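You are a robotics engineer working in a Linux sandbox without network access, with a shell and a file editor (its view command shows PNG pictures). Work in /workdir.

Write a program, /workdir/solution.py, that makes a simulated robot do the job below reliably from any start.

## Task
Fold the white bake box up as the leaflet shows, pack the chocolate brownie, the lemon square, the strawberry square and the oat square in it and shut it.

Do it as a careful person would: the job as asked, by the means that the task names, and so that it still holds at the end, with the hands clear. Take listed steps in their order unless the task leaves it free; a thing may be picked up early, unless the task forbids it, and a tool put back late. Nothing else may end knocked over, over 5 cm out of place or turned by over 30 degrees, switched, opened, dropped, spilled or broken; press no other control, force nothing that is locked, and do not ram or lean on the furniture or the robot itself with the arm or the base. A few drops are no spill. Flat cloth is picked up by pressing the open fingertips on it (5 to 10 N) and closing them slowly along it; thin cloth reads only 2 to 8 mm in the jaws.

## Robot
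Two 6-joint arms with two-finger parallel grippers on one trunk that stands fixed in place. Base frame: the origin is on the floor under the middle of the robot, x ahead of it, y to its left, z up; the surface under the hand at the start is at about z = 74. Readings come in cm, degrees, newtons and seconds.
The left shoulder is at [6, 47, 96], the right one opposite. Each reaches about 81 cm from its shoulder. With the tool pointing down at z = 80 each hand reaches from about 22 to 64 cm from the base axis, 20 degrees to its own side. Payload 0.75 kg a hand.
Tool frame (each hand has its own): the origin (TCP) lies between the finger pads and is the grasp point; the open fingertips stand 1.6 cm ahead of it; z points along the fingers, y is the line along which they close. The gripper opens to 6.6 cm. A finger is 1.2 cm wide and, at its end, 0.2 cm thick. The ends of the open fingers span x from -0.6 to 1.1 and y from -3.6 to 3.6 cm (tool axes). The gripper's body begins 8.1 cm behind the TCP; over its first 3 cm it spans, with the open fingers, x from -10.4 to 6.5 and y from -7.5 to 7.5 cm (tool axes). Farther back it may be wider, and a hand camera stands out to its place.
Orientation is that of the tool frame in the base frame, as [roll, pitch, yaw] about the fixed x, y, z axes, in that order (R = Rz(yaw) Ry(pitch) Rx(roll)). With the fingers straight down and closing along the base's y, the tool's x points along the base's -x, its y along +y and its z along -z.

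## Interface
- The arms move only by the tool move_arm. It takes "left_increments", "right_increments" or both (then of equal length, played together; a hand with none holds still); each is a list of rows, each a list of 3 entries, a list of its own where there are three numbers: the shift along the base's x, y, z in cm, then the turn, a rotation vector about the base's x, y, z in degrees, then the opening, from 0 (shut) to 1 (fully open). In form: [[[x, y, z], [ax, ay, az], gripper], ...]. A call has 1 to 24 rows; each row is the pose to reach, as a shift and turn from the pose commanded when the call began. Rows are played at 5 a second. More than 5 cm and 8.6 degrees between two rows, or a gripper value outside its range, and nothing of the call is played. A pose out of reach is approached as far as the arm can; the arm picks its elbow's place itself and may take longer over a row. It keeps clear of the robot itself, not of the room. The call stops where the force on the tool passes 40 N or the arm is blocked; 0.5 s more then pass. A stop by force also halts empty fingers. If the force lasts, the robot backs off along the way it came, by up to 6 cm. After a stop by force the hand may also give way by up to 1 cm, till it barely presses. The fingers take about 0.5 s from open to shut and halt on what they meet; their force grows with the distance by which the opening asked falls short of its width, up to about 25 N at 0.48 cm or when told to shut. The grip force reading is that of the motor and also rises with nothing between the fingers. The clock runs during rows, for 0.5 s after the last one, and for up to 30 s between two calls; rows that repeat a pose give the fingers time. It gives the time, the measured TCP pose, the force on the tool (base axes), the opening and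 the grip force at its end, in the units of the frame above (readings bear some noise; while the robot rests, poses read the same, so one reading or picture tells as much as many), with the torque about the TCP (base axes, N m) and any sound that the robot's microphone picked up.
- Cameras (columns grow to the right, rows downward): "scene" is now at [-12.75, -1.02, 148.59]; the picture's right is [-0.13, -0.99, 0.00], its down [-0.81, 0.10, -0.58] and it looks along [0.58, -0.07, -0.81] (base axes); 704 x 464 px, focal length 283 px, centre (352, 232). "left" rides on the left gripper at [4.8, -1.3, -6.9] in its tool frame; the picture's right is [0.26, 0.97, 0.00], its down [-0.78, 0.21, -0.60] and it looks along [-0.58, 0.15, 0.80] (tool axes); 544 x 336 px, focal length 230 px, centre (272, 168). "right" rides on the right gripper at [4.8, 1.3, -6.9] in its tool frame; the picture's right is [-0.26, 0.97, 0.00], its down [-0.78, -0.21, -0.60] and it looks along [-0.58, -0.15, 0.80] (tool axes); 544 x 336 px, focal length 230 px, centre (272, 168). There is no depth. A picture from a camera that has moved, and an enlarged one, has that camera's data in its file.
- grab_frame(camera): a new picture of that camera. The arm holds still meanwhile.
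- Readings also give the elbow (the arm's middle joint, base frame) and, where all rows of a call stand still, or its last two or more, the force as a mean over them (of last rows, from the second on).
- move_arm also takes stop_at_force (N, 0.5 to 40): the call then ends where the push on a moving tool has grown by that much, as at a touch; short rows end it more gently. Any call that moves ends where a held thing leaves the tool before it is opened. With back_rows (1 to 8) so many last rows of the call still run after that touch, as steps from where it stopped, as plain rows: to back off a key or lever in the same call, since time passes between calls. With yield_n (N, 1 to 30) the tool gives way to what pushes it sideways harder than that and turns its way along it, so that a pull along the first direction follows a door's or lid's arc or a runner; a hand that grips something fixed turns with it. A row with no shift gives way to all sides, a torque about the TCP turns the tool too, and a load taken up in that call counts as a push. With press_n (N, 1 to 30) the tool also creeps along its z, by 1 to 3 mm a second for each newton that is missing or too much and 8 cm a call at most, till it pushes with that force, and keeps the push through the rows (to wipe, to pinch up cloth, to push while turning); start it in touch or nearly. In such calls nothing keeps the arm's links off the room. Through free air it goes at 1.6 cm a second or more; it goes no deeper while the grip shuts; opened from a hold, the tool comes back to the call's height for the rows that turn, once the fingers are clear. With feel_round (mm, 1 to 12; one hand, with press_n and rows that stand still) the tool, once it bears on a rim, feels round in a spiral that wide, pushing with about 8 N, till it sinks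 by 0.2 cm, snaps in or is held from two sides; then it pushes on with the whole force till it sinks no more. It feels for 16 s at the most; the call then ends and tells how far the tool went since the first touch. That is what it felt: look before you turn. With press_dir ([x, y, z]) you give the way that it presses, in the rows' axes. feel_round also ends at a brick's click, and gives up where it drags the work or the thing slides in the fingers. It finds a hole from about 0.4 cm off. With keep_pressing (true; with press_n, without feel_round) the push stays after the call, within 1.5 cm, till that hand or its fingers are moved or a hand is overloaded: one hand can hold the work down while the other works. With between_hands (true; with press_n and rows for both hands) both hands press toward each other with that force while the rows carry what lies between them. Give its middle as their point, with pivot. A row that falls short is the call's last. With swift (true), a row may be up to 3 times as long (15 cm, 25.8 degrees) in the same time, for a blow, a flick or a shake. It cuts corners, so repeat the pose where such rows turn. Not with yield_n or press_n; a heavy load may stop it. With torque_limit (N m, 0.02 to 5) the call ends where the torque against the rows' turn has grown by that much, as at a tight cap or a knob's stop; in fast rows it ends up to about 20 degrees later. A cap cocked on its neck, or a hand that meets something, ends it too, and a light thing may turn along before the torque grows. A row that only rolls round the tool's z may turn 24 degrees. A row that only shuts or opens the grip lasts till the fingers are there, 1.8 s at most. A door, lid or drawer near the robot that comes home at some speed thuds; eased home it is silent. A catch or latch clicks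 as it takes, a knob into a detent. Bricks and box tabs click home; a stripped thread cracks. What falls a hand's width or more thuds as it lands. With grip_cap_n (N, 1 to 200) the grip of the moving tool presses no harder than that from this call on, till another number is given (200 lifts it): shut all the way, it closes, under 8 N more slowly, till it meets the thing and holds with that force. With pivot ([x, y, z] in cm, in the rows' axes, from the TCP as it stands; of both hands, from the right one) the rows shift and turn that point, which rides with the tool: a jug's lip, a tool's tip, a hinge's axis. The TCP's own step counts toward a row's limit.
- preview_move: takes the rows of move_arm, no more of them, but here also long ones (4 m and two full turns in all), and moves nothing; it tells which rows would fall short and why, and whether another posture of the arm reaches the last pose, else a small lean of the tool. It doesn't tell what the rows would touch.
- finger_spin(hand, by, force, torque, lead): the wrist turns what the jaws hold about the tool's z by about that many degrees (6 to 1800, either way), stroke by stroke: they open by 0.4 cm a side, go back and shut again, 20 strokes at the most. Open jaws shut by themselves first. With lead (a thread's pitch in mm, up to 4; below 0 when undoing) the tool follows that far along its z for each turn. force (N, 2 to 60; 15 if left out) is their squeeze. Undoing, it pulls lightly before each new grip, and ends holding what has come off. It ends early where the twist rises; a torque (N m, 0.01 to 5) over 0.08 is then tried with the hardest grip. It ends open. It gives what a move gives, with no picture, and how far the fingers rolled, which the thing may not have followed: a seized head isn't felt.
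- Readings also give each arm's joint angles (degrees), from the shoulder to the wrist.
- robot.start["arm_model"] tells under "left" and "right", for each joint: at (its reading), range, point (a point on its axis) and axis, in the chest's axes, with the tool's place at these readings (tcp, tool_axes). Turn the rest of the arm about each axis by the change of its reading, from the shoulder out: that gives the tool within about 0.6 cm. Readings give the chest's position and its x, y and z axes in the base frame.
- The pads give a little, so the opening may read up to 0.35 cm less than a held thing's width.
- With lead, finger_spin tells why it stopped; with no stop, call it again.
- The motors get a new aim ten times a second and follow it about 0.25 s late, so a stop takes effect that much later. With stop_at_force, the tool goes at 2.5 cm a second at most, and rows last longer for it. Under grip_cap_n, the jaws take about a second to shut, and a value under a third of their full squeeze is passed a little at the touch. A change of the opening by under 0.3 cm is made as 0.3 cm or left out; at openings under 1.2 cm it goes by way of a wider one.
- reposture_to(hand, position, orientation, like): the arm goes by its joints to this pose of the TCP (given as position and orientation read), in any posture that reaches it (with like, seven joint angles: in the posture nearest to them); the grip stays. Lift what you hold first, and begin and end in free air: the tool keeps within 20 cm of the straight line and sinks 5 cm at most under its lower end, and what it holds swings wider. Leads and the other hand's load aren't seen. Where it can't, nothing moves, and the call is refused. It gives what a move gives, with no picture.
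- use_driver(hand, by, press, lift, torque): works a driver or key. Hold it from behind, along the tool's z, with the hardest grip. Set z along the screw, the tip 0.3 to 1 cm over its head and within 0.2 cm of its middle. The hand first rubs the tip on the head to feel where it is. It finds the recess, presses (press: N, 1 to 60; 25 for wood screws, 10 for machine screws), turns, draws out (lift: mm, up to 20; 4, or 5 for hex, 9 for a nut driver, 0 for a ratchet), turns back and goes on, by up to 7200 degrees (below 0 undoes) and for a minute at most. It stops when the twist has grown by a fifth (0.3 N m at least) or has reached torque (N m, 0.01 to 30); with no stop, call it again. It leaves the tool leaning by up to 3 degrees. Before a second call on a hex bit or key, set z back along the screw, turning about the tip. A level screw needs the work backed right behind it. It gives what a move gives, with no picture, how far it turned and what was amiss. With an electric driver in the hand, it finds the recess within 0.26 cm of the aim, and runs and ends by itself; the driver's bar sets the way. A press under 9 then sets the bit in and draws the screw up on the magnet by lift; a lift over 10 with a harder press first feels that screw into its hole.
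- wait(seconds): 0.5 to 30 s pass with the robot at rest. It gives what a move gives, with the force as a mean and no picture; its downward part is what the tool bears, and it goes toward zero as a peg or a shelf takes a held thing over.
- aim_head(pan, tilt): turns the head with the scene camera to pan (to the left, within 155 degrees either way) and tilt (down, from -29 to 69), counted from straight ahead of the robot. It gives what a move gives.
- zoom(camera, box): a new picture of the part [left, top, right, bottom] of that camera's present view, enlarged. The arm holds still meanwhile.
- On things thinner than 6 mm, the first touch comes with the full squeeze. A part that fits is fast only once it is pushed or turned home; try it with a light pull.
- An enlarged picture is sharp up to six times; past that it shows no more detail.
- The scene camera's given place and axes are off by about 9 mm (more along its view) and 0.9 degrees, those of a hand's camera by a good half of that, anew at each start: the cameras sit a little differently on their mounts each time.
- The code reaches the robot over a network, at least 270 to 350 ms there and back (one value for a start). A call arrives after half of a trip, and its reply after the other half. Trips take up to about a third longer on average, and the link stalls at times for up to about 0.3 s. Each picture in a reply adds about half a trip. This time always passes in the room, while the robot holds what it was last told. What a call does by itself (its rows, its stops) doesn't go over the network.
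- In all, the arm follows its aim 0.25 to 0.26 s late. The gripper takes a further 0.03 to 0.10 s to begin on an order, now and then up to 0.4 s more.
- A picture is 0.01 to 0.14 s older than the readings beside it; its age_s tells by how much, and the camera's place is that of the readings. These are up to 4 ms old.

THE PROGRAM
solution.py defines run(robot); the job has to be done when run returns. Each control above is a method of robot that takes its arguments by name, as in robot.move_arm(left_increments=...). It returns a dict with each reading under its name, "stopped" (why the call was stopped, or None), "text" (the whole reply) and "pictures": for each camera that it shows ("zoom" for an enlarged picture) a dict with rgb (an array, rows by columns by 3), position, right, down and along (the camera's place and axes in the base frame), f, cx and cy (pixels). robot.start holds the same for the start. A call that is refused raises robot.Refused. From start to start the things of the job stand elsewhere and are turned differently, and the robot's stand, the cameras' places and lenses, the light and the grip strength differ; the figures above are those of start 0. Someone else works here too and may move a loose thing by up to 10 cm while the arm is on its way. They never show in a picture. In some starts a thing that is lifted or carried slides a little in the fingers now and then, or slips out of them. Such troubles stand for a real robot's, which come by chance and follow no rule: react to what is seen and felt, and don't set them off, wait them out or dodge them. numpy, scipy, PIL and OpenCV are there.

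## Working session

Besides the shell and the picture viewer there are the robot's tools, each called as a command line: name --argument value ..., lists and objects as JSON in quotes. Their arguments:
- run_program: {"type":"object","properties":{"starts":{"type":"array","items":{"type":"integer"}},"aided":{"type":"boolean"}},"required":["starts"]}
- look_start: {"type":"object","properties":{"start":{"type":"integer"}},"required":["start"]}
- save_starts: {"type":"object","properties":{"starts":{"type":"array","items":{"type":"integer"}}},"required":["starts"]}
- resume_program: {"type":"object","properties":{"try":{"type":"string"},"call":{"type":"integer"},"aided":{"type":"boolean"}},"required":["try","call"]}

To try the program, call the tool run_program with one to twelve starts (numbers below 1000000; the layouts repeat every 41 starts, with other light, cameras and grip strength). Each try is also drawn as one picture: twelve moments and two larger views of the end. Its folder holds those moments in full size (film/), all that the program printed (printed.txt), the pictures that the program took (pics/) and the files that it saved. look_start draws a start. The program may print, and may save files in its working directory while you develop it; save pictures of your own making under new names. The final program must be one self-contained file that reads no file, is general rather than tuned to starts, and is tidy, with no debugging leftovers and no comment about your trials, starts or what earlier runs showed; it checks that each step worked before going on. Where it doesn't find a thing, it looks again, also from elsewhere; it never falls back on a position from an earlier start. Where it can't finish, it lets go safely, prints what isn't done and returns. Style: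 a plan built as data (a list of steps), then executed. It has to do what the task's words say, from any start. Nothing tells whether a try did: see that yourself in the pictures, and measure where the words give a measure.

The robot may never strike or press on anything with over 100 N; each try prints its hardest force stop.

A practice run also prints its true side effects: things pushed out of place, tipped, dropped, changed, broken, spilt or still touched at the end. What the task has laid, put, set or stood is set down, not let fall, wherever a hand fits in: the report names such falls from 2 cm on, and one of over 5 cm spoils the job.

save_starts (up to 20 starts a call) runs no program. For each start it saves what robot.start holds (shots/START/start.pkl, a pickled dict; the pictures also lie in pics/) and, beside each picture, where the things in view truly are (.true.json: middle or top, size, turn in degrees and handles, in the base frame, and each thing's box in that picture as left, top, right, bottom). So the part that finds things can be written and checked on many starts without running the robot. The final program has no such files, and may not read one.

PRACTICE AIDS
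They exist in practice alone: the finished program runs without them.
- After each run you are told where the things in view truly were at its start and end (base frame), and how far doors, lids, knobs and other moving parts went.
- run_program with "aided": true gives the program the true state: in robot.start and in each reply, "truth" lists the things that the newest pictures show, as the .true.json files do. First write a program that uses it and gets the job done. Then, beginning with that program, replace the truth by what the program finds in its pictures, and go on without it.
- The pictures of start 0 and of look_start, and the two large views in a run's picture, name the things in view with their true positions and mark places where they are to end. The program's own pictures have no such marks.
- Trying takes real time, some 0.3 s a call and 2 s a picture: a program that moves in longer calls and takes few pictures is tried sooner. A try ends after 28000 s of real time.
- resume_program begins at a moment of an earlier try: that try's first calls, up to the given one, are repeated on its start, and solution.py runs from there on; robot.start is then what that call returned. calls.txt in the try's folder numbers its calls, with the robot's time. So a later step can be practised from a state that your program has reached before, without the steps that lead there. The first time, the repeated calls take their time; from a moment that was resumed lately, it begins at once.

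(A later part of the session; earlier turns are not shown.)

```bash
cd /workdir && cat src/d_rig.py src/dev.py src/z_plan.py
```

```text
# --------------------------------------------------------------------------
# Moving the arms
# --------------------------------------------------------------------------

STIFFNESS = np.array([155, 286, 450, 68, 76, 40])        # of the joints, N m per radian
FRICTION = np.array([0.13, 0.45, 0.42, 0.15, 0.2, 0.12])  # how far they lag, degrees


@dataclass
class Pose:
    """Where a fingertip (side -1 or 1) or the point between the two (0) is to be."""
    tip: np.ndarray
    R: np.ndarray
    gap: float = FULL_GAP   # the opening that is asked for
    side: int = 0
    width: float = None     # the opening to expect, where the fingers meet something
    push: np.ndarray = field(default_factory=lambda: np.zeros(3))

    @property
    def opening(self):
        return self.gap if self.width is None else self.width

    @property
    def tcp(self):
        return self.tip - self.R @ fingertip(self.side, self.opening)

    def but(self, **changes):
        return replace(self, **changes)

    def shifted(self, by):
        return replace(self, tip=self.tip + by)

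    def backed(self, by):
        return self.shifted(-by * self.R[:, 2])

    def toward(self, goal, share):
        """The pose that share of the way to the goal; the goal's fingertip goes straight."""
        def blend(a, b):
            return a + (b - a) * share

        start = self.tcp + self.R @ fingertip(goal.side, self.opening)
        gap = blend(self.gap, goal.gap) if self.gap and goal.gap else goal.gap
        return Pose(blend(start, goal.tip), rotation(rotation_vector(goal.R @ self.R.T) * share) @ self.R, gap,
                    goal.side, blend(self.opening, goal.opening), blend(self.push, goal.push))


class Arm:
    """One arm's readings and commands. Commands lead the wanted pose by what the joints lag and sag."""

    def __init__(self, hand, sight, reply):
        self.hand, self.sight = hand, sight
        self.direction, self.extra, self.trim = np.zeros(6), np.zeros(6), np.zeros((2, 6))
        self.read(reply)
        self.anchor(FULL_GAP)

    def read(self, reply):
        R = Rotation.from_euler("xyz", reply[f"{self.hand}_orientation"], degrees=True).as_matrix()
        joints = np.radians(np.delete(reply[f"{self.hand}_joint angles"], 2))
        self.q_read = inverse(self.hand, np.array(reply[f"{self.hand}_position"]), R, joints)
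        self.width, self.grip = reply[f"{self.hand}_width"], reply[f"{self.hand}_gripper_force"]
        self.force = np.array(reply[f"{self.hand}_ft_force"])

    @property
    def q(self):
        return self.q_read + self.sight.offsets(self.hand)

    def now(self, side=0):
        tcp, R = forward(self.hand, self.q)
        return Pose(tcp + R @ fingertip(side, self.width), R, self.width, side)

    def anchor(self, gap):
        """Start anew from where the arm stands, when its last command is not known."""
        self.wanted, self.q_wanted, self.adrift = self.now().but(gap=gap, width=self.width), self.q, True
        self.command = forward(self.hand, self.q_read)

    def command_for(self, pose):
        """The TCP pose to command next in order to come to a pose."""
        q = inverse(self.hand, pose.tcp, pose.R, self.q_wanted)
        reversal = 0.005 if pose.push.any() else 0.0005
        direction = np.clip(self.direction + (q - self.q_wanted) / reversal, -1, 1)
        self.direction, self.extra = direction, self.extra * (direction * self.direction > 0)
        self.wanted, self.q_wanted = pose, q
        weight, (_, _, axes, points) = gravity_torques(self.hand, q), chain(self.hand, q)
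        load = np.cross(axes, (pose.tip - points) / 100) @ pose.push
        lag = np.radians(FRICTION + [0, 0.09 * abs(weight - load)[1], 0, 0, 0, 0]) + self.trim[0]
        lag *= np.interp(np.linalg.norm(pose.push), [0, 12], [1, 0.35])
        lead = lag * self.direction + self.trim[1] + self.extra + (load - weight) / STIFFNESS
        lead[1] += np.radians(0.075 * (weight[1] - 5.6))
        return forward(self.hand, q - self.sight.offsets(self.hand) + lead)

    def learn(self, q_before):
        """After a move through free air, correct the lead by a part of what was missed."""
        moved = abs(self.q - q_before) > np.radians(1.0)
        self.trim += 0.15 * moved * np.clip(self.q_wanted - self.q, -0.01, 0.01) * [self.direction, np.ones(6)]

    def make_up(self):
        """Let the next command make up for what the joints have missed."""
        missed = self.q_wanted - self.q
        self.extra = (self.extra + missed) * (missed * self.direction > 0)
        self.q_wanted = self.q


class Rig:
    """The robot's controls, in true coordinates."""

    def __init__(self, robot):
        self.robot, self.sight, self.reply = robot, Sight(), robot.start
        self.arms = {hand: Arm(hand, self.sight, robot.start) for hand in SIDE}
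        self.clicks = 0

    def call(self, control, **arguments):
        try:
            reply = getattr(self.robot, control)(**arguments)
        except self.robot.Refused as refusal:
            raise Trouble(f"{control} was refused: {refusal}")
        self.clicks += sum(line.count("click") for line in reply["text"].splitlines() if "heard" in line)
        return reply

    def act(self, control, **arguments):
        self.reply = self.call(control, **arguments)
        for arm in self.arms.values():
            arm.read(self.reply)
        return self.reply

    def developed(self, picture, hand):
        shot = Shot(picture, hand, self.arms)
        self.sight.block_arms(shot)
        return shot

    def shot(self, hand=None):
        camera = hand or "scene"
        return self.developed(self.call("grab_frame", camera=camera)["pictures"][camera], hand)

    def close_up(self, wide, points):
        """An enlarged part of a wide shot's view that shows these points."""
        R, p = self.sight.camera(wide)
        uv, size = wide.pixels((points - p) @ R), np.array(wide.card.shape[::-1])
        half = size * min(0.5, max(((uv.max(0) - uv.min(0)) / 2 + 8) / size))
        middle = np.clip((uv.max(0) + uv.min(0)) / 2, half, size - half)
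        reply = self.call("zoom", camera=wide.hand or "scene", box=[*(middle - half), *(middle + half)])
        return self.developed(reply["pictures"]["zoom"], wide.hand)

    def command_anew(self, arm, p, R):
        arm.adrift = True
        self.act("reposture_to", hand=arm.hand, position=list(p), like=self.reply[f"{arm.hand}_joint angles"],
                 orientation=list(Rotation.from_matrix(R).as_euler("xyz", degrees=True)))
        arm.command, arm.adrift = (p, R), False

    def settle(self, hand):
        """Make an arm's commanded pose known again. It has to be in free air."""
        arm = self.arms[hand]
        if arm.adrift:
            arm.anchor(arm.wanted.gap)
            self.command_anew(arm, *arm.command)

    def move(self, paths, step=2.5, spin=6.0, jaw=3.0, hold=1, free=False, **options):
        """Take one or both hands through lists of poses.

        A row shifts by at most step, turns by at most spin and changes the opening by at most jaw.
        """
        arms = [self.arms[hand] for hand in paths]
        before, rows = [arm.q for arm in arms], [[(*arm.command, None) for arm in arms]]
        for goals in zip(*paths.values()):
            starts = [arm.wanted for arm in arms]
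            count = max(max(np.linalg.norm(a.tcp - b.tcp) / step, angle_between(a.R, b.R) / spin,
                            abs(a.opening - b.opening) / jaw, np.linalg.norm(a.push - b.push) / 8, 0.1)
                        for a, b in zip(starts, goals))
            for share in np.linspace(0, 1, int(np.ceil(count)) + 1)[1:]:
                poses = [a.toward(b, share) for a, b in zip(starts, goals)]
                rows += self.split(rows[-1], [(*arm.command_for(pose), pose.gap) for arm, pose in zip(arms, poses)])
            for arm, goal in zip(arms, goals):
                arm.wanted = goal
        rows = rows[1:] + rows[-1:] * hold
        while rows:
            rows = self.play(arms, rows[:24], options) + rows[24:]
        if free:
            for arm, q in zip(arms, before):
                arm.learn(q)

    @staticmethod
    def split(last, row):
        """Rows that lead on to the given one within the limits of a row."""
        count = int(np.ceil(max(max(np.linalg.norm(b[0] - a[0]) / 4.9, angle_between(a[1], b[1]) / 8.4, 0.1)
                                for a, b in zip(last, row))))
        return [[(a[0] + (b[0] - a[0]) * u, rotation(rotation_vector(b[1] @ a[1].T) * u) @ a[1], b[2])
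                 for a, b in zip(last, row)] for u in np.linspace(0, 1, count + 1)[1:]]

    def play(self, arms, rows, options):
        """Play rows. Where the call ends only because the fingers lost touch of a thing, give back the rest."""
        increments = {}
        for arm, own in zip(arms, zip(*rows)):
            p0, R0 = arm.command
            increments[f"{arm.hand}_increments"] = [
                [list(p - p0), list(np.degrees(rotation_vector(R @ R0.T))), float(np.clip(gap / FULL_GAP, 0, 1))]
                for p, R, gap in own]
            arm.command = own[-1][:2]
        reply = self.act("move_arm", **increments, **options)
        let_loose = re.search(r"row (\d+)[^\n]*held thing left", reply["text"])
        if let_loose:
            rest = rows[min(int(let_loose[1]), len(rows)) - 1:]
            for arm, (p, R, _) in zip(arms, rest[0]):
                self.command_anew(arm, p, R)
            return rest
        if reply["stopped"] or "as far as" in reply["text"]:
            for arm, (_, _, gap) in zip(arms, rows[-1]):
                arm.anchor(gap)
            raise Trouble(f"a move ended early ({reply['stopped'] or 'out of reach'})")
        return []
import pickle, builtins, os, time, traceback
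np.set_printoptions(precision=2,suppress=True,linewidth=170)
MOCK=os.getcwd()=='/tmp/mock'
_log=open('log.txt','w'); _det=open('detail.txt','w')
def det(*a): builtins.print(*a,file=_det,flush=True)
def log(*a): builtins.print(*a,file=_log,flush=True); det('#',*a)
def print(*a): builtins.print(*a); log('PRINT',*a)
class Spy:
    def __init__(s,robot,n=0): s.r=robot; s.n=n; s.start=robot.start; s.Refused=robot.Refused; s.truth={}; s.age={}; s.note(robot.start)
    def note(s,r):
        for t in r.get('truth',[]): k=t['name'].replace('white bake box','').strip() or 'box'; s.truth[k]=t; s.age[k]=s.n
    def __getattr__(s,k):
        def f(**a):
            r=getattr(s.r,k)(**a); s.n+=k!='preview_move'; s.note(r)
            ex=[l for l in r['text'].split('\n') if not l.startswith(('time','left_','right_','chest','head','left joints','right joints','stops so far'))]
            if ex and k not in('grab_frame','zoom'): (det if 'held thing' in ex[0] and len(ex)==1 else log)('  !!',s.n,' '.join(ex)[:110])
            return r
        return f
AB=lambda k:''.join(w[0] for w in k.split()) if k!='lid' else k
def tangles(B): return {k:t['now'] for k,t in B.rig.robot.truth.items() if 'now' in t}
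def boxerr(B):
    b=B.rig.robot.truth.get('box')
    return ' box %s%s'%(','.join('%.1f'%x for x in np.r_[b['centre'][:2],b['yaw']]-B.sight.place),' z%.1f t%d'%(b['centre'][2],b['tilt']) if b['tilt'] or b['centre'][2]>74.25 else '') if b else ''
def state(B,tag,hands):
    s=''
    for h in hands:
        a=B.arms[h]; n=a.now(a.wanted.side); RB=B.axes()
        f=lambda v,p:','.join('%.*f'%(p,x) for x in v); s+=' %s %s e %s w%.2f g%.0f F%s'%(h[0].upper(),f((n.tip-B.at(0,0))@RB,1),f((n.tcp-a.wanted.tcp)@RB,1),a.width,a.grip,f(a.force@RB,0))
    now={AB(k):round(v) for k,v in tangles(B).items()}; old=DEV.get('old',{}); DEV['old']=now
    det(B.rig.robot.n,tag+s+boxerr(B),' '.join('%s=%d'%(k,v) for k,v in now.items() if v!=old.get(k,0)))
DEV={}
def save(B,name):
    r=B.rig.robot
    D=dict(B={k:v for k,v in vars(B).items() if k not in('rig','sight','arms','overview','cakes','holding')},holding=B.holding and B.holding.__name__,cakes={k:vars(c) for k,c in B.cakes.items()},sight=vars(B.sight),arms={h:{k:(vars(v) if k=='wanted' else v) for k,v in vars(a).items() if k!='sight'} for h,a in B.arms.items()},overview=vars(B.overview),n=r.n,truth=r.truth)
    os.makedirs('ck',exist_ok=True); pickle.dump(D,open('ck/%s.pkl'%name,'wb'))
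def restore(B,path):
    D=pickle.load(open('/workdir/runs/'+path+'.pkl','rb')); vars(B).update(D['B']); vars(B.sight).update(D['sight'])
    B.holding=D['holding'] and globals()[D['holding']]; B.cakes={k:Cake(**c) for k,c in D['cakes'].items()}
    for h,a in D['arms'].items(): vars(B.arms[h]).update(a); B.arms[h].wanted=Pose(**a['wanted'])
    B.overview=Shot.__new__(Shot); vars(B.overview).update(D['overview']); B.rig.robot.n=D['n']; B.rig.robot.truth={**D['truth'],**B.rig.robot.truth}
def keep(B,shot,tag,x,P):
    if MOCK: return
    os.makedirs('keep',exist_ok=True)
    d={k:v for k,v in vars(shot).items() if k not in('card','blocked','rgb')}; d['png']=cv2.imencode('.png',shot.rgb)[1]
    pickle.dump(dict(shot=d,x=x,P=P,after=B.sight.x.copy(),truth=dict(B.rig.robot.truth),white=B.white),open('keep/%04d_%s.pkl'%(B.rig.robot.n,tag),'wb'))
def patch(cls,name):
    def deco(f):
        old=getattr(cls,name); setattr(cls,name,lambda *a,**k:f(old,*a,**k))
    return deco
@patch(Rig,'move')
def _(old,s,paths,**k):
    import sys; fr=sys._getframe(2)
    while fr.f_code.co_name in('move','<lambda>','_'): fr=fr.f_back
    try: return old(s,paths,**k)
    finally: state(DEV['B'],fr.f_code.co_name,paths)
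@patch(Sight,'see')
def _(old,S,shot):
    B=DEV['B']; x,P=S.x.copy(),S.P.copy(); doubt=S.doubtful; ok=old(S,shot); keep(B,shot,shot.hand or 'see',x,P)
    if shot.hand: det('see',shot.hand,ok); return ok
    T=tangles(B); r=B.rig.robot; out=[]
    for k,name in enumerate(PANELS):
        t=T.get(name); fresh=t is not None and r.age.get(name,-9)>=r.n-1; e=S.folds[k]
        if doubt[k] and abs(e-DEV.get(name,0))>1.5 or abs(e-DEV.get(name,0))>3 or fresh and abs(t-e)>3: out.append('%s=%.0f'%(AB(name),e)+('(%.0f%s)'%(t,'' if fresh else '?') if t is not None and abs(t-e)>2 else '')); DEV[name]=e
    log(' ',r.n,'see %.2f'%(S.agreement(shot,S.x) if not MOCK else 1) if ok else 'SEE FAILED',('at %.1f,%.1f,%.0f'%tuple(S.place) if np.abs(S.place-DEV.get('at',0)).max()>.6 else '')+boxerr(B),*out); DEV['at']=S.place
    return ok
@patch(Bench,'find_cakes')
def _(old,B):
    try: old(B)
    finally:
        keep(B,B.overview,'cakes',B.sight.x.copy(),B.sight.P.copy()); T=B.rig.robot.truth
        log('  cakes',' '.join('%s %.1f,%.1f,%.0f f%.2f'%(k[:3],*(B.within(c.middle)[:2] if in_tray(B,c) else c.middle[:2]),c.yaw,c.fit)+(' (%.1f,%.1f)'%tuple((T[k]['centre']-c.middle)[:2]) if k in T else '') for k,c in B.cakes.items()),'slate',B.slate,'edge',B.near_edge)
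_perform=perform
def perform(B,step):
    k=DEV['k']=DEV.get('k',-1)+1
    if k==0:
        B.rig.robot=Spy(B.rig.robot); DEV['B']=B; DEV['t']=time.time()
        if RESUME: restore(B,'%s/ck/%02d'%RESUME)
    if RESUME and k<RESUME[1]: return
    if k>=STOP: raise SystemExit
    if B.overview: save(B,'%02d'%k)
    log('== %d %s call %d t%d'%(k,step.name,B.rig.robot.n,time.time()-DEV['t']))
    _perform(B,step)
_run=run
def run(robot):
    try: _run(robot)
    except SystemExit: save(DEV['B'],'%02d'%DEV['k']); log('== stop',DEV['k'],'call',DEV['B'].rig.robot.n)
    except Exception:
        log('CRASH',' | '.join(l.strip()[-100:] for l in traceback.format_exc().split('\n') if 'File' in l or not l.startswith(' '))[-600:])
        if MOCK: raise
    log('end call',DEV['B'].rig.robot.n,'t%d'%(time.time()-DEV['t']))
RESUME=None; STOP=99


# --------------------------------------------------------------------------
# The plan
# --------------------------------------------------------------------------

@dataclass
class Step:
    """An action is repeated until what is then seen reaches the aim; after the last try, the least will do."""
    name: str
    act: Callable           # takes the bench and the number of the try
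    measure: Callable
    aim: float
    least: float
    tries: int
    place: Callable = None  # where the box is to stand
    hold: Callable = None   # how the right hand holds it down
    look: Callable = Bench.check


def folded(*names):
    """The measure that adds up these creases' angles."""
    return lambda bench: sum(map(bench.sight.fold, names))


def lever(name, goal):
    return partial(stroke, crease=name, panel=name, goal=goal, gives=name)


def make_plan():
    sides = ["right side", "left side"]
    steps = [Step("find the flat box", survey, lambda bench: len(bench.white), 3, 3, 4),
             Step("find the cakes", lambda bench, _: bench.find_cakes(), lambda bench: len(bench.cakes), 4, 4, 2)]
    steps += [Step(f"crease the {name}", lever(name, 95), folded(name), 34, 25, 8, place_for_sides) for name in sides]
    steps += [Step(f"stand the {name} up", partial(sweep, name=name), folded(name), 82, 78, 4, place_for_sides,
                   hold_inner_wall) for name in sides]
    steps += [Step(f"turn the {name} in", partial(fold_ear, name=name, goal=goal), folded(name), aim, aim - 4, 6,
                   place_for_sides, hold_inner_wall)
              for name, goal, aim in (("left back ear", 174, 87), ("right back ear", 174, 87),
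                                      ("left front ear", 162, 79), ("right front ear", 162, 79))]
    steps += [Step("crease the inner wall", partial(stroke, crease="wall top", panel="inner wall", goal=170, gives="inner wall"),
                   folded("wall top", "inner wall"), 90, 84, 9, place_for_inner_wall),
              Step("raise the front wall", partial(stroke, crease="front wall", panel="wall top", goal=97, gives="front wall"),
                   folded("front wall"), 43, 36, 7, place_for_inner_wall)]
    steps += [Step(f"square the {name}", partial(square_up, name=name), folded(name), 82, 70, 1, place_for_inner_wall)
              for name in sides]
    steps += [Step("roll the inner wall into its slots", roll_front, folded(*LATCHED), 260, 260, 4, place_for_rolling)]
    steps += [Step(f"turn the {name} in", lever(name, 178), folded(name), 93, 90, 9, place_for_wings)
              for name in ("left lid wing", "right lid wing")]
    steps += [Step("turn the lid flap in", lever("lid flap", 107), folded("lid flap"), 52, 45, 7, place_for_wings),
              Step("crease the lid", scoop_lid, folded("lid"), 36, 30, 4, place_for_packing, hold_front_wall),
              Step("raise the back wall", raise_back_wall, folded("back wall"), 30, 24, 4, None, hold_front_wall),
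              Step("pack the cakes", pack_cake, cakes_packed, 4, 4, 12, look=Bench.check_with_cakes),
              Step("shut the lid", shut_lid, folded("back wall", "lid"), 166, 166, 4),
              Step("press the lid home", press_lid, folded("back wall", "lid"), 177, 174, 2)]
    return steps


def perform(bench, step):
    for attempt in range(step.tries):
        if step.measure(bench) >= step.aim:
            return
        try:
            if step.place:
                bring(bench, step.place(bench))
            bench.hold_with(step.hold)
            step.act(bench, attempt)
        except Trouble as trouble:
            print(f"{step.name}: {trouble}")
            bench.back_off()
        step.look(bench)
    if step.measure(bench) < step.least:
        raise Trouble("its tries are used up")


def run(robot):
    bench, steps = Bench(robot), make_plan()
    for k, step in enumerate(steps):
        try:
            perform(bench, step)
        except Trouble as trouble:
            print(f"Stopped at '{step.name}': {trouble}. Not done: {'; '.join(rest.name for rest in steps[k:])}.")
            bench.back_off()
            return
    print("The box is folded, packed and shut.")
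```

```bash
cd /workdir && cat src/e_work.py
```

```text
# --------------------------------------------------------------------------
# The bench
# --------------------------------------------------------------------------

PLATFORM_FRONT, PLATFORM_TOP = 16.5, 83.3    # of the robot's own base
LEAFLET_FOOT, LEAFLET_SIDE = 52.0, 2.0       # the leaflet stands no nearer and no farther right
HEAD_TILT = 52
REST = {hand: Pose(np.array([24.0, 58.0 * s, 101.0]), pointing_down(heading(90 + 32 * s))) for hand, s in SIDE.items()}
LOOKOUT = {hand: Pose(np.array([36.0, 16.0 * s, 102.0]), pointing_down(heading(90))) for hand, s in SIDE.items()}


def other(hand):
    return "left" if hand == "right" else "right"


def posture(hand, pose):
    """The joint values for a pose, with the hand not flipped over."""
    q = inverse(hand, pose.tcp, pose.R)
    if q[4] < 0:
        q[3:] = (np.array([q[3] + np.pi, -q[4], q[5] + np.pi]) + np.pi) % (2 * np.pi) - np.pi
    return q


def slack(hand, *poses):
    """How far (degrees) the arm stays from its joints' ends and from a straight wrist or elbow along these poses."""
    q, least = posture(hand, poses[0]), np.inf
    for pose in poses:
        q = inverse(hand, pose.tcp, pose.R, q)
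        margin = min(*(q - JOINT_LOW), *(JOINT_HIGH - q), q[2] - 0.4, q[4] - 0.25, 2.5 - abs(q[3]))
        least = min(least, np.degrees(margin) - 5 * np.linalg.norm(forward(hand, q)[0] - pose.tcp))
    return least


def hands_apart(poses):
    """The gap between the two arms in these poses."""
    a, b = (arm_spheres(hand, posture(hand, pose), pose.opening) for hand, pose in poses.items())
    return (np.linalg.norm(a[:, None, :3] - b[:, :3], axis=2) - a[:, None, 3] - b[:, 3]).min()


def finger_points(pose):
    return np.vstack([finger_edges(s)[::5] + fingertip(s, pose.opening) for s in (-1, 1)]) @ pose.R.T + pose.tcp


class Bench:
    """The robot, and what is known of the things on the table."""

    def __init__(self, robot):
        self.rig = Rig(robot)
        self.sight, self.arms = self.rig.sight, self.rig.arms
        self.overview = None        # the scene camera's wide shot
        self.white = {}             # the card's colour in each camera
        self.near_edge, self.far_edge = PLATFORM_FRONT, LEAFLET_FOOT
        self.slate, self.cakes = None, {}
        self.holding = None         # how the right hand holds the box down
        self.guesses = [{}]         # the folds to try at the next look, likeliest first

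    # ---- the box's frame

    def axes(self):
        return about_z(np.radians(self.sight.place[2]))

    def at(self, x, y, z=0.0):
        return np.array([*self.sight.place[:2], TABLE]) + self.axes() @ [x, y, z]

    def way(self, x, y):
        return self.axes() @ [x, y, 0.0]

    def within(self, point):
        """A point in the box's frame."""
        return (point - self.at(0, 0)) @ self.axes()

    def folds_but(self, folds):
        return [folds.get(name, angle) for name, angle in zip(PANELS, self.sight.folds)]

    def on(self, name, point, folds={}):
        """A point of a panel (given on the flat blank) and the panel's axes, as it stands or with other folds."""
        R, t = (part[NUMBER[name]] for part in panel_frames(self.folds_but(folds)))
        return self.at(*(R @ point + t)), self.axes() @ R

    def corners(self):
        return np.vstack(box_corners(self.sight.folds)) @ self.axes().T + self.at(0, 0)

    @contextmanager
    def supposing(self, place, folds={}):
        """Reckon for a while as if the box stood elsewhere or were folded otherwise."""
        actual = self.sight.x.copy()
        self.sight.x[self.sight.PART["place"].start:] = [*place, *self.folds_but(folds)]
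        try:
            yield
        finally:
            self.sight.x = actual

    # ---- room for the hands

    def clearance(self, hand, pose, but=(), fingers=False):
        """How far the gripper's body, or the whole gripper, stays from the box, leaving some panels aside."""
        balls = hand_spheres(hand, pose.opening)
        balls[:, :3] = balls[:, :3] @ pose.R.T + pose.tcp
        if fingers:
            balls = np.vstack([balls, np.insert(finger_points(pose), 3, 0, axis=1)])
        middles, gaps = self.within(balls[:, :3]), []
        for (name, panel), R, t in zip(PANELS.items(), *panel_frames(self.sight.folds)):
            if not set(lineage(name)) & set(but):
                local = (middles - t) @ R
                gaps.append(np.hypot(np.maximum(panel.beyond(local), 0), local[:, 2]) - balls[:, 3])
        return np.min(gaps) - CARD / 2

    def room(self, hand, pose):
        """How far the gripper's body stays from the table, the robot's platform and the leaflet's stand."""
        balls = hand_spheres(hand, pose.opening)
        x, y, z = (balls[:, :3] @ pose.R.T + pose.tcp).T
        platform = np.maximum(x - PLATFORM_FRONT, z - PLATFORM_TOP) - 2
        leaflet = np.maximum(LEAFLET_SIDE - y, 0.85 * (self.far_edge - x) + 0.5 * (z - TABLE))
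        return (np.min([z - TABLE, platform, leaflet], 0) - balls[:, 3]).min()

    def ease(self, hand, *poses):
        """How well an arm takes these poses: below zero it does not, at one it does so with ease."""
        return min(1, slack(hand, *poses) / 8, *(0.5 + self.room(hand, pose) / 5 for pose in poses))

    def clear_of_slate(self, place, *parts):
        """A place for the box, moved to the left until these rectangles of its frame miss the slate."""
        place, slate = np.array(place, float), placed(rectangle(-SLATE_HALF, SLATE_HALF), self.slate)
        while any(overlap(placed(rectangle(*part), place), slate) for part in parts):
            place[1] += 0.25
        return place

    # ---- moving

    def move(self, hand, *poses, **options):
        self.rig.move({hand: poses}, **options)

    def home_in(self, hand, within=0.2):
        """Bring a hand that bears little or no load closer to where it was sent."""
        arm = self.arms[hand]
        for _ in range(3):
            if np.linalg.norm(arm.now().tcp - arm.wanted.tcp) > within:
                arm.make_up()
                self.move(hand, arm.wanted)

    def travel(self, hand, goal, height=None):
        """Go up, over by the joints and down to a pose. The height to keep may be a function of the place."""
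        arm, height = self.arms[hand], height or max(7, self.corners()[:, 2].max() - TABLE + 3)
        start, arm.extra = arm.wanted.but(push=np.zeros(3)), np.zeros(6)

        def raised(pose):
            least = TABLE + (height(pose.tip) if callable(height) else height)
            return pose.shifted(UP * max(0.0, least - pose.tip[2]))

        start, over = raised(start), raised(goal)
        if arm.adrift:
            self.move(hand, start)
            self.rig.settle(hand)
        a, b = inverse(hand, start.tcp, start.R, arm.q_wanted), posture(hand, over)
        path = []
        for share in np.linspace(0, 1, int(np.degrees(abs(b - a).max()) / 6) + 2):
            tcp, R = forward(hand, a + (b - a) * share)
            pose = Pose(tcp + R @ fingertip(0, 0), R, goal.gap if share > 0.3 else start.gap)
            pose.tip[2] = TABLE if callable(height) else max(pose.tip[2], min(start.tip[2], over.tip[2]))
            path.append(raised(pose) if callable(height) else pose)
        self.move(hand, *path, goal, step=4.5, spin=8.0, hold=2, free=True)

    def approach(self, hand, goal, height=None):
        """Travel to a pose near the box, and make sure that the box still stands where it stood."""
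        self.travel(hand, goal, height)
        evidence = self.sight.evidence(self.rig.close_up(self.overview, self.corners()), self.sight.x)
        if np.isfinite(evidence).sum() > 30 and np.nanmean(evidence) < 0.5:
            raise Trouble("the box has been moved")

    def park(self, hand, height=None):
        if np.linalg.norm(self.arms[hand].wanted.tip - REST[hand].tip) > 1:
            self.travel(hand, REST[hand], height)

    def withdraw(self, hand):
        """Take a hand off whatever it touches."""
        arm = self.arms[hand]
        self.holding = self.holding if hand == "left" else None
        if np.linalg.norm(arm.wanted.tip - REST[hand].tip) > 1:
            pose = arm.wanted.but(push=np.zeros(3), width=None)
            if arm.width > 0.2:
                pose.gap = min(FULL_GAP, arm.width + 1)
            self.move(hand, pose.backed(0.6), pose.backed(5).shifted(UP * 2), step=2)

    def back_off(self):
        """Get both hands clear, as far as that can be done."""
        for act in (self.withdraw, self.park, self.park):
            for hand in SIDE:
                with suppress(Trouble):
                    act(hand)

    def bear_down(self, hand, pose, force):
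        """Press on, from a pose in touch, until the arm's reading shows a force."""
        push = force + 4
        for _ in range(4):
            self.move(hand, pose.but(push=-push * UP), step=1.2, hold=2)
            lack = force - self.arms[hand].force[2]
            if lack < 2.5:
                break
            push += min(lack, 9)

    def hold_down(self, hand, pose, force):
        self.approach(hand, pose.shifted(UP * 4))
        self.move(hand, pose.shifted(UP * 0.6), hold=2)
        self.home_in(hand, 0.3)
        self.bear_down(hand, pose, force)

    def hold_with(self, hold):
        """Let the right hand hold the box in a way, or not at all."""
        if self.holding and hold is not self.holding:
            self.withdraw("right")
            self.park("right")
        if hold and not self.holding:
            hold(self)
            self.holding = hold

    # ---- looking

    def expect_folding(self, name, goal, neighbours):
        """A crease is about to be bent toward an angle. It may stay as it is, and its neighbours may give."""
        start, end = self.sight.fold(name), springs_back_to(goal)
        self.sight.doubt(neighbours, 4)
        self.sight.expect_fold(name, (start + max(start, end)) / 2, max(4, (end - start) / 4))

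    def expect_either(self, *guesses):
        self.guesses = guesses

    def look(self):
        """See the box, taking the guess at its folds that fits best."""
        sight, shot = self.sight, self.rig.close_up(self.overview, self.corners())

        def fit(guess):
            with self.supposing(sight.place, guess):
                return np.nansum(sight.evidence(shot, sight.rough_fit(shot, sight.x)) - 0.4)

        if len(self.guesses) > 1:
            for name, angle in max(self.guesses, key=fit).items():
                sight.expect_fold(name, angle, 8)
        self.guesses = [{}]
        return sight.see(shot)

    def turn_head(self, pan):
        self.rig.act("aim_head", pan=pan, tilt=HEAD_TILT)
        self.overview = self.rig.shot()
        return self.overview

    def wide_shots(self):
        """Shots of the table from one standpoint after another, for as long as they are asked for."""
        self.hold_with(None)
        for hand in SIDE:
            self.park(hand, 24)
        yield self.turn_head(0)
        for hand in SIDE:
            self.travel(hand, LOOKOUT[hand], 26)
            yield self.rig.shot(hand)
            self.park(hand, 26)
        yield self.turn_head(15)

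    def search(self):
        """Find the box wherever it stands."""
        for shot in self.wide_shots():
            self.sight.search(shot)
            if self.sight.see(self.rig.close_up(shot, self.corners())):
                return
        raise Trouble("the box was not found")

    def check(self):
        """Clear the view and see how the box stands now."""
        for hand in ["left"] if self.holding else SIDE:
            self.park(hand)
        self.sight.loosen(0.5, 1.5)
        if not self.look():
            self.sight.loosen(1.0, 2.9)
            self.search()

    def check_with_cakes(self):
        self.check()
        self.find_cakes()

    def beside(self, cake):
        return [other for other in self.cakes.values() if other is not cake]

    def base_height(self, point):
        """How high the ground is under a cake at a place."""
        if outside(point, self.sight.place, 8) < 0:
            return CARD
        return SLATE_HEIGHT if outside(point, self.slate, SLATE_HALF) < 0 else 0.0

    def find_cakes(self):
        """Find the slate and all the cakes."""
        self.cakes = {}
        for wide in self.wide_shots():
            if not wide.hand:
                self.slate = find_slate(self.sight, wide, self.white[None])
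            spots = spot_cakes(self.sight, wide, self.white[wide.hand])
            for name in [name for name in TINTS if name not in self.cakes]:
                for spot in spots[name]:
                    if all(np.linalg.norm(spot - cake.middle) > 4 for cake in self.cakes.values()):
                        middle = np.array([*spot[:2], TABLE + self.base_height(spot) + CAKE_HEIGHT / 2])
                        shot = self.rig.close_up(wide, spot + 2.5 * CAKE_CORNERS)
                        cake = fit_cake(self.sight, shot, self.white[wide.hand], middle, 1.5)
                        if cake.fit > PLAIN_FIT:
                            self.cakes[name] = cake
                            break
            if len(self.cakes) == len(TINTS):
                return
        raise Trouble("not found: " + ", ".join(set(TINTS) - set(self.cakes)))


# --------------------------------------------------------------------------
# Getting to know the table, the arms and the cameras
# --------------------------------------------------------------------------

def viewpoints(bench, hand, count):
    """Varied poses from which a hand's camera sees much of the blank's outline."""
    lens, random, poses = bench.rig.shot(hand), np.random.default_rng(1), []
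    edges = EDGE_POINT[EDGE_CUT] @ bench.axes().T + bench.at(0, 0)
    for _ in range(4000):
        toward, closing = map(heading, random.uniform(0, 360, 2))
        pose = Pose(random.uniform([24, -25, TABLE + 7], [48, 55, TABLE + 17]),
                    leaning(toward, random.uniform(0, 35)) @ pointing_down(closing))
        seen = ((edges - pose.tcp) @ pose.R - lens.p) @ lens.R
        uv = lens.pixels(seen)
        shown = (uv > 10).all(1) & (uv < [534, 115]).all(1) & (seen[:, 2] < 40)
        if shown.sum() > 90 and slack(hand, pose) > 6:
            x, _, _, radius = arm_spheres(hand, posture(hand, pose), FULL_GAP).T
            if (x + radius).max() < 54 and (x - radius)[:21].min() > PLATFORM_FRONT + 2:
                poses.append(pose)
    joints = np.array([posture(hand, pose) for pose in poses]) * [3, 2, 2, 1.5, 1.5, 1]
    chosen = [0]
    while len(chosen) < min(count, len(poses)):
        chosen.append(np.argmax(np.linalg.norm(joints[:, None] - joints[chosen], axis=2).min(1)))
    return [poses[k] for k in sorted(chosen, key=lambda k: joints[k, 5])]


def survey(bench, _):
    """Find the flat blank, and learn the arms' and cameras' errors from views of it."""
    sight = bench.sight
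    sight.reset()
    bench.search()
    first, views = sight.x.copy(), {}
    for hand in SIDE:
        views[hand] = []
        for pose in viewpoints(bench, hand, 10):
            bench.travel(hand, pose, 12)
            shot = bench.rig.shot(hand)
            if sight.see(shot):
                views[hand].append(shot)
        bench.park(hand, 24)
    views[None] = [bench.rig.close_up(bench.turn_head(0), bench.corners())]
    if sight.agreement(views[None][0], first) < 0.7 or min(len(views[hand]) for hand in SIDE) < 6:
        raise Trouble("the blank was moved or hardly seen")
    estimate = sight.x
    sight.reset()
    sight.expect_place(estimate[sight.PART["place"]], 2.0)
    sight.x, sight.P = sight.refine(views[None] + views["left"] + views["right"], estimate)
    sight.keep_errors()
    bench.white = {camera: np.median([shot.white for shot in shots], 0) for camera, shots in views.items()}
    bench.near_edge = find_table_edge(sight, bench.overview, bench.corners()[:, 0].min() - 1)
    bench.far_edge = max(LEAFLET_FOOT, bench.corners()[:, 0].max() - 5)


# --------------------------------------------------------------------------
# Sliding the box
# --------------------------------------------------------------------------

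def slide(bench, goal, force=24):
    """Press both fingertips on the flat back wall and take the box to a place (x, y, yaw).

    The box only turns with the fingers while it slides, so a short way is made longer by a detour.
    """
    start, ahead = bench.sight.place, bench.within(bench.corners())[:, 1].min()
    spare = max(0.0, abs(goal[2] - start[2]) / 1.5 - np.linalg.norm((goal - start)[:2])) / 2
    places = [start, bench.clear_of_slate((start + goal) / 2 + [0, spare, 0], ((-10, ahead - 1), (10, 0))), goal]

    def poses_for(x, lean, side):
        for place in places:
            with bench.supposing(place):
                yield Pose(bench.at(x, 12.1, CARD + 0.6 * sine(lean)),
                           leaning(bench.way(0, 1), lean) @ pointing_down(bench.way(side, 0)))

    ways = [list(poses_for(x, lean, side)) for lean in (0, 15, 28) for x in (0, -2, 2, 4) for side in (-1, 1)]
    poses = max(ways, key=lambda way: bench.ease("left", *way))
    bench.approach("left", poses[0].shifted(UP * 3))
    bench.sight.expect_place(goal, 1.5)
    bench.move("left", poses[0].shifted(UP * 0.3), poses[0].but(push=-force * UP), step=1.2)
    path = []
    for a, b in zip(poses, poses[1:]):
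        push = force * (0.45 * unit(b.tip - a.tip) - UP)
        path += [a.but(push=push), b.but(push=push)]
    bench.move("left", *path, poses[-1].but(push=-force * UP), step=1.5, spin=3, hold=2)
    bench.move("left", poses[-1].shifted(UP * 0.5), poses[-1].shifted(UP * 8))


def bring(bench, goal):
    """Slide the box to a place, unless it stands about there already."""
    for attempt in range(4):
        miss = abs(bench.sight.place - goal)
        if (miss < ([0.8, 0.8, 2.5] if attempt else [1.5, 1.5, 4])).all():
            return
        bench.hold_with(None)
        slide(bench, goal)
        bench.check()
    if (abs(bench.sight.place - goal) > [2, 2, 6]).any():
        raise Trouble("the box does not slide to its place")
```

```bash
cd /workdir && cat src/f_fold.py
```

```text
# --------------------------------------------------------------------------
# Levering panels up from the table
# --------------------------------------------------------------------------

@dataclass
class Lever:
    """One finger stands on the box a little inside a crease; the other bears on the panel beyond it.

    While the hand rolls over the standing finger, the panel's edge clings to the other one's pad.
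    Once the panel stands steeply enough to the pad, it slides, and closing the fingers folds it on.
    """
    middle: np.ndarray    # of the crease
    out: np.ndarray
    length: float
    start: float
    inset: float
    side: int             # which finger stands
    skew: float           # how far the hand leans along the crease, to keep its wrist bent
    SLIDES = 55

    def clinging(self, roll):
        rise = sine(self.start) + self.inset / self.length * sine(roll)
        return max(self.start, roll + np.degrees(np.arcsin(min(sine(self.SLIDES + 1), rise))))

    def farthest(self, roll):
        if self.clinging(roll) - roll < self.SLIDES:
            return self.clinging(roll)
        return roll + np.degrees(np.arccos(max(-1.0, (0.45 - self.inset * cosine(roll)) / self.length)))

    def flattening(self, angle):
        """The roll at which the free fingertip bears on a panel that is folded far over."""
        radius = self.length - 1.35
        return bearing([self.inset + radius * cosine(angle), radius * sine(angle) - CARD / 2 * cosine(angle)])

    def width(self, roll, angle):
        """The opening that holds the panel at an angle."""
        if angle - roll < 90:
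            return self.inset * cosine(roll) + self.length * cosine(angle - roll) + CARD / 2 * sine(angle - roll)
        return (self.inset * sine(angle) + CARD / 2) / sine(angle - roll)

    def pose(self, roll, angle=None, press=0.0):
        """The hand at a roll, open or holding the panel at an angle."""
        raised = CARD / 2 + 0.2 * sine(max(roll, 0)) + 0.6 * sine(abs(self.skew)) * cosine(roll)
        R = leaning(-self.out, roll) @ turn(self.out, self.skew) @ pointing_down(-self.side * self.out)
        pose = Pose(self.middle - self.out * self.inset + UP * raised, R, side=self.side, push=-press * UP)
        if angle is None:
            return pose
        width = min(FULL_GAP, self.width(roll, angle))
        return pose.but(width=width, gap=width - 1.3 * (angle - roll < self.SLIDES))


def chord(bench, crease, panel):
    """The length and the angle of the line from a crease to the far edge of its own or a farther panel."""
    near, far = PANELS[crease], PANELS[panel]
    line = bench.within(bench.on(panel, far.crease + far.out * far.length)[0]) - near.crease - UP * CARD / 2
    return np.hypot(line @ near.out, line[2]), bearing([line @ near.out, line[2]])


def lever_for(bench, crease, panel):
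    """The way to lever a panel about a crease that best suits the left arm."""
    (length, start), near = chord(bench, crease, panel), PANELS[crease]
    inset = min(4.6, FULL_GAP - 0.45 - length * (max(cosine(start), 0) + 0.04 * sine(start)))
    levers = [Lever(bench.at(*near.crease[:2], CARD / 2), bench.way(*near.out[:2]), length, max(start, 0), inset,
                    side, skew) for skew in (0, -5, 5, -10, 10, -14, 14) for side in (-1, 1)]

    def merit(lever):
        poses = [lever.pose(roll) for roll in range(0, 41, 8)]
        return min(6, slack("left", *poses[:3 if start < 4 else 6])), -abs(lever.skew), slack("left", *poses)

    return max(levers, key=merit)


def widest_roll(bench, lever, crease, goal):
    """How far the hand can roll before the arm runs out of reach or the gripper meets the box."""
    for roll in range(42, 14, -2):
        poses = [lever.pose(0), lever.pose(roll / 2), lever.pose(roll, min(goal, lever.farthest(roll)))]
        if slack("left", *poses) > 3 and bench.clearance("left", poses[-1], [crease]) > 0.3:
            break
    return roll


def take_stand(bench, lever, roll, force):
    """Set the standing finger down, and move the lever's pivot to where it has landed."""
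    stand = lever.pose(roll)
    bench.move("left", stand.shifted(UP * 1.5), stand.shifted(UP * 0.8), step=2, hold=2)
    bench.home_in("left", 0.25)
    bench.move("left", stand.shifted(UP * 0.1), lever.pose(roll, press=force), step=0.9, hold=2)
    miss = (bench.arms["left"].now(lever.side).tip - stand.tip) * [1, 1, 0]
    lever.inset -= miss @ lever.out
    lever.middle = lever.middle + miss - lever.out * (miss @ lever.out)


def flatten(bench, lever, roll, start, goal):
    """Fold a panel on until it lies nearly flat between the fingertips, and let it come back."""
    def roll_at(angle):
        return min(roll, np.interp(angle, [start, 135], [roll, lever.flattening(135)]), lever.flattening(max(angle, 135)))

    path = [lever.pose(roll_at(angle), angle, 32) for angle in np.linspace(start, goal, 10)]
    bench.move("left", *path, spin=4, jaw=0.5, hold=2, grip_cap_n=14)
    bench.move("left", *[pose.but(push=-15 * UP) for pose in path[::-2]], spin=6, jaw=0.9, hold=0)


def leave_stand(bench, lever):
    """Open and roll back slowly, since a panel that snaps back loses its crease."""
    arm = bench.arms["left"]
    with suppress(Trouble):
        roll = np.degrees(np.arcsin(arm.now().R[:, 2] @ lever.out))
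        eased = lever.pose(roll, press=9).but(gap=arm.width + 0.3)
        bench.move("left", eased, eased, lever.pose(0.7 * roll, press=9), lever.pose(2, press=6), jaw=0.45, hold=0)
    bench.move("left", lever.pose(2).shifted(UP * 0.8), lever.pose(0).shifted(UP * 7))


def stroke(bench, _, crease, panel, goal, gives):
    """Lever a panel about a crease toward an angle. Of the two creases on the way, the one named last gives."""
    arm, lever = bench.arms["left"], lever_for(bench, crease, panel)
    bench.approach("left", lever.pose(0).shifted(UP * 7))
    bench.expect_folding(gives, min(goal, lever.farthest(42)), [crease, *PANELS_ON[panel]])
    widest, first = widest_roll(bench, lever, crease, goal), min(0.0, 0.15 * lever.start - 3)
    force = np.interp(lever.start, [10, 45], [26, 19])

    def press():
        return np.clip(-arm.wanted.push[2] + 0.7 * (force - arm.force[2]), force - 6, force + 14)

    take_stand(bench, lever, first, force + 3)
    with suppress(Trouble):
        bench.move("left", lever.pose(first, lever.start, press()), jaw=0.4, hold=4, grip_cap_n=13)
        for roll in np.linspace(0, widest, 5)[1:]:
            angle = min(goal, lever.clinging(roll))
            bench.move("left", lever.pose(roll, angle, press()), spin=3, jaw=0.3, hold=0,
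                       grip_cap_n=18 if lever.start < 4 else 9)
            if lever.start < 12 and arm.width < lever.width(roll, angle) - 1.1:
                break
        if goal > 150 and lever.inset > lever.length + 0.2 and angle > 80:
            flatten(bench, lever, roll, angle, goal)
        else:
            last = min(goal, lever.farthest(roll), roll + 108)
            while angle + 1 < last and arm.width < lever.width(roll, angle) + 0.35:
                angle = min(angle + 20, last)
                bench.move("left", lever.pose(roll, angle, press() + 6), jaw=0.35, hold=2, grip_cap_n=14)
    leave_stand(bench, lever)


def square_up(bench, _, name):
    """Pinch a side wall upright, with the inner finger standing on the floor."""
    lever = replace(lever_for(bench, name, name), inset=3.5)
    stand = lever.pose(0, press=12)
    bench.approach("left", lever.pose(0).shifted(UP * 7))
    bench.sight.doubt([name], 3.5)
    take_stand(bench, lever, 0, 12)
    bench.move("left", stand.but(gap=3.3), jaw=0.5, hold=3, grip_cap_n=8)
    bench.move("left", stand, lever.pose(0).shifted(UP * 0.8), lever.pose(0).shifted(UP * 7), jaw=0.6)


# --------------------------------------------------------------------------
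# Pushing the sides and the ears round their creases
# --------------------------------------------------------------------------

def holding_pose(bench, hand, spot, others):
    """How a hand best presses both fingertips on a flat spot while the other goes through some poses."""
    def merit(pose):
        return min(slack(hand, pose) / 3, bench.clearance(hand, pose), 4,
                   *(hands_apart({hand: pose, other(hand): working}) for working in others))

    return max((Pose(spot + UP * (CARD + 0.6 * sine(lean)), leaning(toward, lean) @ pointing_down(s * np.cross(UP, toward)))
                for lean in (15, 25, 35, 42) for toward in map(heading, SIDE[hand] * np.arange(60, 151, 15))
                for s in (-1, 1)), key=merit)


def sweep_poses(bench, name, angles):
    """The shut fingers, upright, as they push a side wall through these angles."""
    panel, poses = PANELS[name], []
    middle, out = bench.at(*panel.crease[:2], CARD / 2), bench.way(*panel.out[:2])
    for angle in angles:
        top = panel.length * sine(angle)
        z = top - 1.1 * sine(max(90, angle))
        at_face = (z * cosine(angle) + CARD / 2) / sine(angle)
        at_edge = panel.length * cosine(angle) + CARD / 2 * sine(angle) + 0.38 * (top - z)
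        poses.append(Pose(middle + out * (max(at_face, at_edge) + 0.2) + UP * z, pointing_down(bench.way(-1, 0)), 0.0))
    return poses


def sweep(bench, attempt, name):
    """Push a side wall far over the floor, so that it springs back to upright."""
    start, out = bench.sight.fold(name), bench.way(*PANELS[name].out[:2])
    goal, force = 168 + 2 * min(attempt, 2), 20 + 6 * min(attempt, 2)
    poses = sweep_poses(bench, name, [start, *np.linspace(start + 15, goal, 11)])
    low = min(1.4, poses[0].tip[2] - TABLE - 0.7) * (start < 65)
    before = poses[0].shifted(out * (0.8 + 0.38 * low) - UP * low)
    bench.approach("left", before.shifted(UP * 3))
    bench.expect_folding(name, goal, PANELS_ON[name])
    bench.move("left", before, hold=2)
    bench.home_in("left", 0.3)
    with suppress(Trouble):
        bench.move("left", *poses[1:], poses[-1].but(push=-force * (out * sine(goal) - UP * cosine(goal))), hold=3)
    back = sweep_poses(bench, name, np.linspace(goal, 70, 7))
    bench.move("left", *back, back[-1].shifted(out * 0.5 + UP * 4))


def touching(bench, name, spot, folds, R, side):
    """A finger (or both, shut: side 0) as it bears on a panel's outer face, its tip over a spot of the panel."""
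    point, axes = bench.on(name, [*spot, 0], folds)
    local = finger_edges(side) @ R.T @ axes
    over = PANELS[name].beyond(local + [*spot, 0]) <= 0
    return Pose(point - axes[:, 2] * (local[over, 2].max() + CARD / 2), R, FULL_GAP * abs(side), side)


def ear_poses(bench, name, angles, pinch):
    """A finger takes an ear round its crease.

    At first that is the outer finger, low down, where it hardly bends the side wall. To pinch, it is the
    inner one, and the outer one backs the side wall up.
    """
    panel = PANELS[name]
    sign, wall = int(np.sign(panel.crease[0])), min(bench.sight.fold(panel.parent), 84)
    inward, poses = bench.way(-sign, 0), []
    for angle in angles:
        radius = np.interp(angle, [0, 90], [3.8, 3.2 if pinch else 2.4])
        spot = (sign * (10.4 if pinch else 9.4), panel.crease[1] + panel.out[1] * radius)
        folds = {name: angle, panel.parent: wall}
        pose = touching(bench, name, spot, folds, pointing_down(sign * inward), sign if pinch else -sign)
        if pinch:
            behind = bench.on(panel.parent, [sign * 13, panel.crease[1], -CARD / 2], folds)[0]
            pose.gap = min(FULL_GAP, (pose.tip - behind) @ inward + np.interp(angle, [70, 95, 115], [1.5, 0.6, 0]))
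        poses.append(pose)
    return poses


def fold_ear(bench, _, name, goal):
    start = bench.sight.fold(name)
    pinch = start > 35
    goal = goal if pinch else 105
    poses = ear_poses(bench, name, np.linspace(start, goal, 11), pinch)
    before = poses[0].shifted(-1.3 * bench.on(name, PANELS[name].crease)[1][:, 2] * [1, 1, 0])
    bench.approach("left", before.shifted(UP * 5))
    bench.expect_folding(name, goal, [PANELS[name].parent])
    bench.move("left", before, step=1.5, hold=2)
    bench.home_in("left", 0.3)
    with suppress(Trouble):
        bench.move("left", *poses, jaw=0.6, hold=2, grip_cap_n=15)
    back = ear_poses(bench, name, np.linspace(goal, springs_back_to(goal) - 15, 5), pinch)
    bench.move("left", *back, back[-1].shifted(UP * 5), jaw=0.8)


def hold_inner_wall(bench):
    """The right hand holds the flat inner wall down, out of the way of the work on the sides and ears."""
    working = sweep_poses(bench, "right side", [60, 160])
    with bench.supposing(bench.sight.place, {"left side": 82, "right side": 82}):
        for name in ("left front ear", "right front ear"):
            working += ear_poses(bench, name, [0, 45, 90, 110], False) + ear_poses(bench, name, [55, 90], True)
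        pose = holding_pose(bench, "right", bench.at(0, -16.3), working)
    bench.hold_down("right", pose, 17)


def place_for_sides(bench):
    return bench.clear_of_slate((max(38.5, bench.near_edge + 14.5), 25, 0), ((-13.5, -20), (13.5, 0)))


def place_for_inner_wall(bench):
    return bench.clear_of_slate(place_for_sides(bench), ((-3, -23), (3, 0)))


def place_for_wings(bench):
    return bench.clear_of_slate((max(39.5, bench.near_edge + 13.5), 15, 0), ((-9, -10), (9, 0)))


# --------------------------------------------------------------------------
# Rolling the front wall over the ears
# --------------------------------------------------------------------------

FRONT = PANELS["front wall"].crease[1]
LATCHED = {"front wall": 89.4, "wall top": 86, "inner wall": 93.3}
SPRUNG = {"front wall": 58, "wall top": 33, "inner wall": 84}


def roll_poses(bench, tilt):
    """The right hand's outer finger raises the front wall, then its inner one takes the inner wall round."""
    def pose(lean, y, z, gap=FULL_GAP):
        R = leaning(bench.way(-1, 0), tilt) @ leaning(bench.way(0, -1), lean) @ pointing_down(bench.way(0, 1))
        return Pose(bench.at(-1, FRONT + y, z + 0.6 * (sine(tilt) - 0.2)), R, gap, -1)

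    def raising(angle, clear):
        out = CARD / 2 + clear
        return pose(30, -4 * cosine(angle) - out * sine(angle), CARD / 2 + 4 * sine(angle) - out * cosine(angle))

    def rolling(top, inner, lean):
        folds = {"front wall": 91, "wall top": top, "inner wall": inner}
        _, y, z = bench.within(bench.on("inner wall", PANELS["inner wall"].crease - [0, 3.7, CARD / 2], folds)[0])
        gap = (y - FRONT + 0.05) / cosine(lean)
        return pose(lean, -0.05, z - gap * sine(lean), gap)

    start = min(bench.sight.fold("front wall"), 80)
    stages = [(6, 81, 30), (7, 97, 28), (9, 112, 24), (12, 125, 20), (18, 133, 15), (28, 135, 8), (50, 122, 2)]
    return [raising(start - 3, 1.2), *[raising(a, 0.2 * cosine(a)) for a in np.linspace(start, 91, 6)],
            *[rolling(*stage) for stage in stages]]


def rolling_tilt(bench):
    """How well the right arm can roll the wall, and how far it best tilts toward the robot for that."""
    return max((bench.ease("right", *roll_poses(bench, tilt)[::2], roll_poses(bench, tilt)[-1]) - tilt / 100, tilt)
               for tilt in (12, 20, 28, 34))


@cache
def place_for_rolling(bench):
    def merit(place):
        with bench.supposing(place):
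            return rolling_tilt(bench)[0] - abs(place[0] - 35) / 50 - abs(place[2]) / 100

    return max((bench.clear_of_slate((max(x, bench.near_edge + 6.5), 14.5, yaw), ((-9, -9.6), (9, 0)), ((-5, -13.5), (2, 0)))
                for x in (31, 33, 35) for yaw in (0, 10, 20)), key=merit)


def pressing_pose(bench, spot):
    """How the left hand best sets its shut fingertips on a spot beside the right one."""
    def merit(pose):
        return min(slack("left", pose) / 3, *(hands_apart({"left": way, "right": bench.arms["right"].wanted})
                                              for way in (pose, pose.backed(5))))

    return max((Pose(spot, leaning(heading(toward), lean) @ pointing_down(heading(closing)), 0.0)
                for lean in (20, 30, 40) for toward in range(30, 121, 15) for closing in range(0, 360, 45)), key=merit)


def press_tabs_home(bench):
    """The right hand keeps the two walls lightly together; both hands push down until the tabs click."""
    right, clicks = bench.arms["right"], bench.rig.clicks
    clamp = right.wanted.shifted(UP * (right.now(-1).tip - right.wanted.tip)[2]).but(push=-4 * UP)
    bench.move("right", clamp)
    bench.withdraw("left")
    presser = pressing_pose(bench, bench.at(6, FRONT + 0.45, 5.5))
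    bench.travel("left", presser.backed(12))
    bench.move("left", presser.backed(2).shifted(UP * 0.7), presser.shifted(UP * 0.8), hold=2)
    bench.home_in("left")
    bench.move("left", presser.shifted(-UP * 0.2).but(push=-8 * UP), hold=3)
    with suppress(Trouble):
        for force in (14, 20, 26, 31, 35, 38, 41):
            clamp = clamp.shifted(-UP * 0.2).but(push=-8 * UP)
            bench.move("right", clamp, hold=3, grip_cap_n=6)
            bench.move("left", presser.shifted(-UP * 0.3).but(push=-force * UP), hold=3)
            if bench.rig.clicks > clicks + 1 or bench.arms["left"].force[2] > 35:
                break
    loose = clamp.but(gap=1.6, width=None, push=np.zeros(3)).shifted(bench.way(0, -0.3))
    bench.move("right", loose, hold=3)
    bench.move("left", presser.shifted(UP), presser.backed(8), hold=2)
    loose = loose.but(gap=FULL_GAP).shifted(bench.way(0, -2) + UP * 2)
    bench.move("right", loose, loose.shifted(bench.way(0, -2) + UP * 5), step=1, jaw=0.6)
    return bench.rig.clicks > clicks


def roll_front(bench, _):
    poses = roll_poses(bench, rolling_tilt(bench)[1])
    bench.hold_down("left", holding_pose(bench, "left", bench.at(0, 1), poses[:1] + poses[6:]), 18)
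    bench.approach("right", poses[0].shifted(UP * 6 + bench.way(0, -2)))
    for name, angle in SPRUNG.items():
        bench.sight.expect_fold(name, angle, 13)
    bench.move("right", poses[0], hold=2)
    bench.home_in("right", 0.25)
    for part in (poses[1:7], *([pose] for pose in poses[7:])):
        bench.move("right", *part, step=0.6, jaw=0.4, spin=3, hold=2, grip_cap_n=15)
    bench.move("right", poses[-1].but(gap=0, width=0.9), hold=5, grip_cap_n=200)
    if press_tabs_home(bench):
        for name, angle in LATCHED.items():
            bench.sight.expect_fold(name, angle, 13 if name == "front wall" else 1)
    for name in PANELS:
        if "side" in name or "front ear" in name:
            bench.sight.expect_fold(name, 87.5, 2.5)
```

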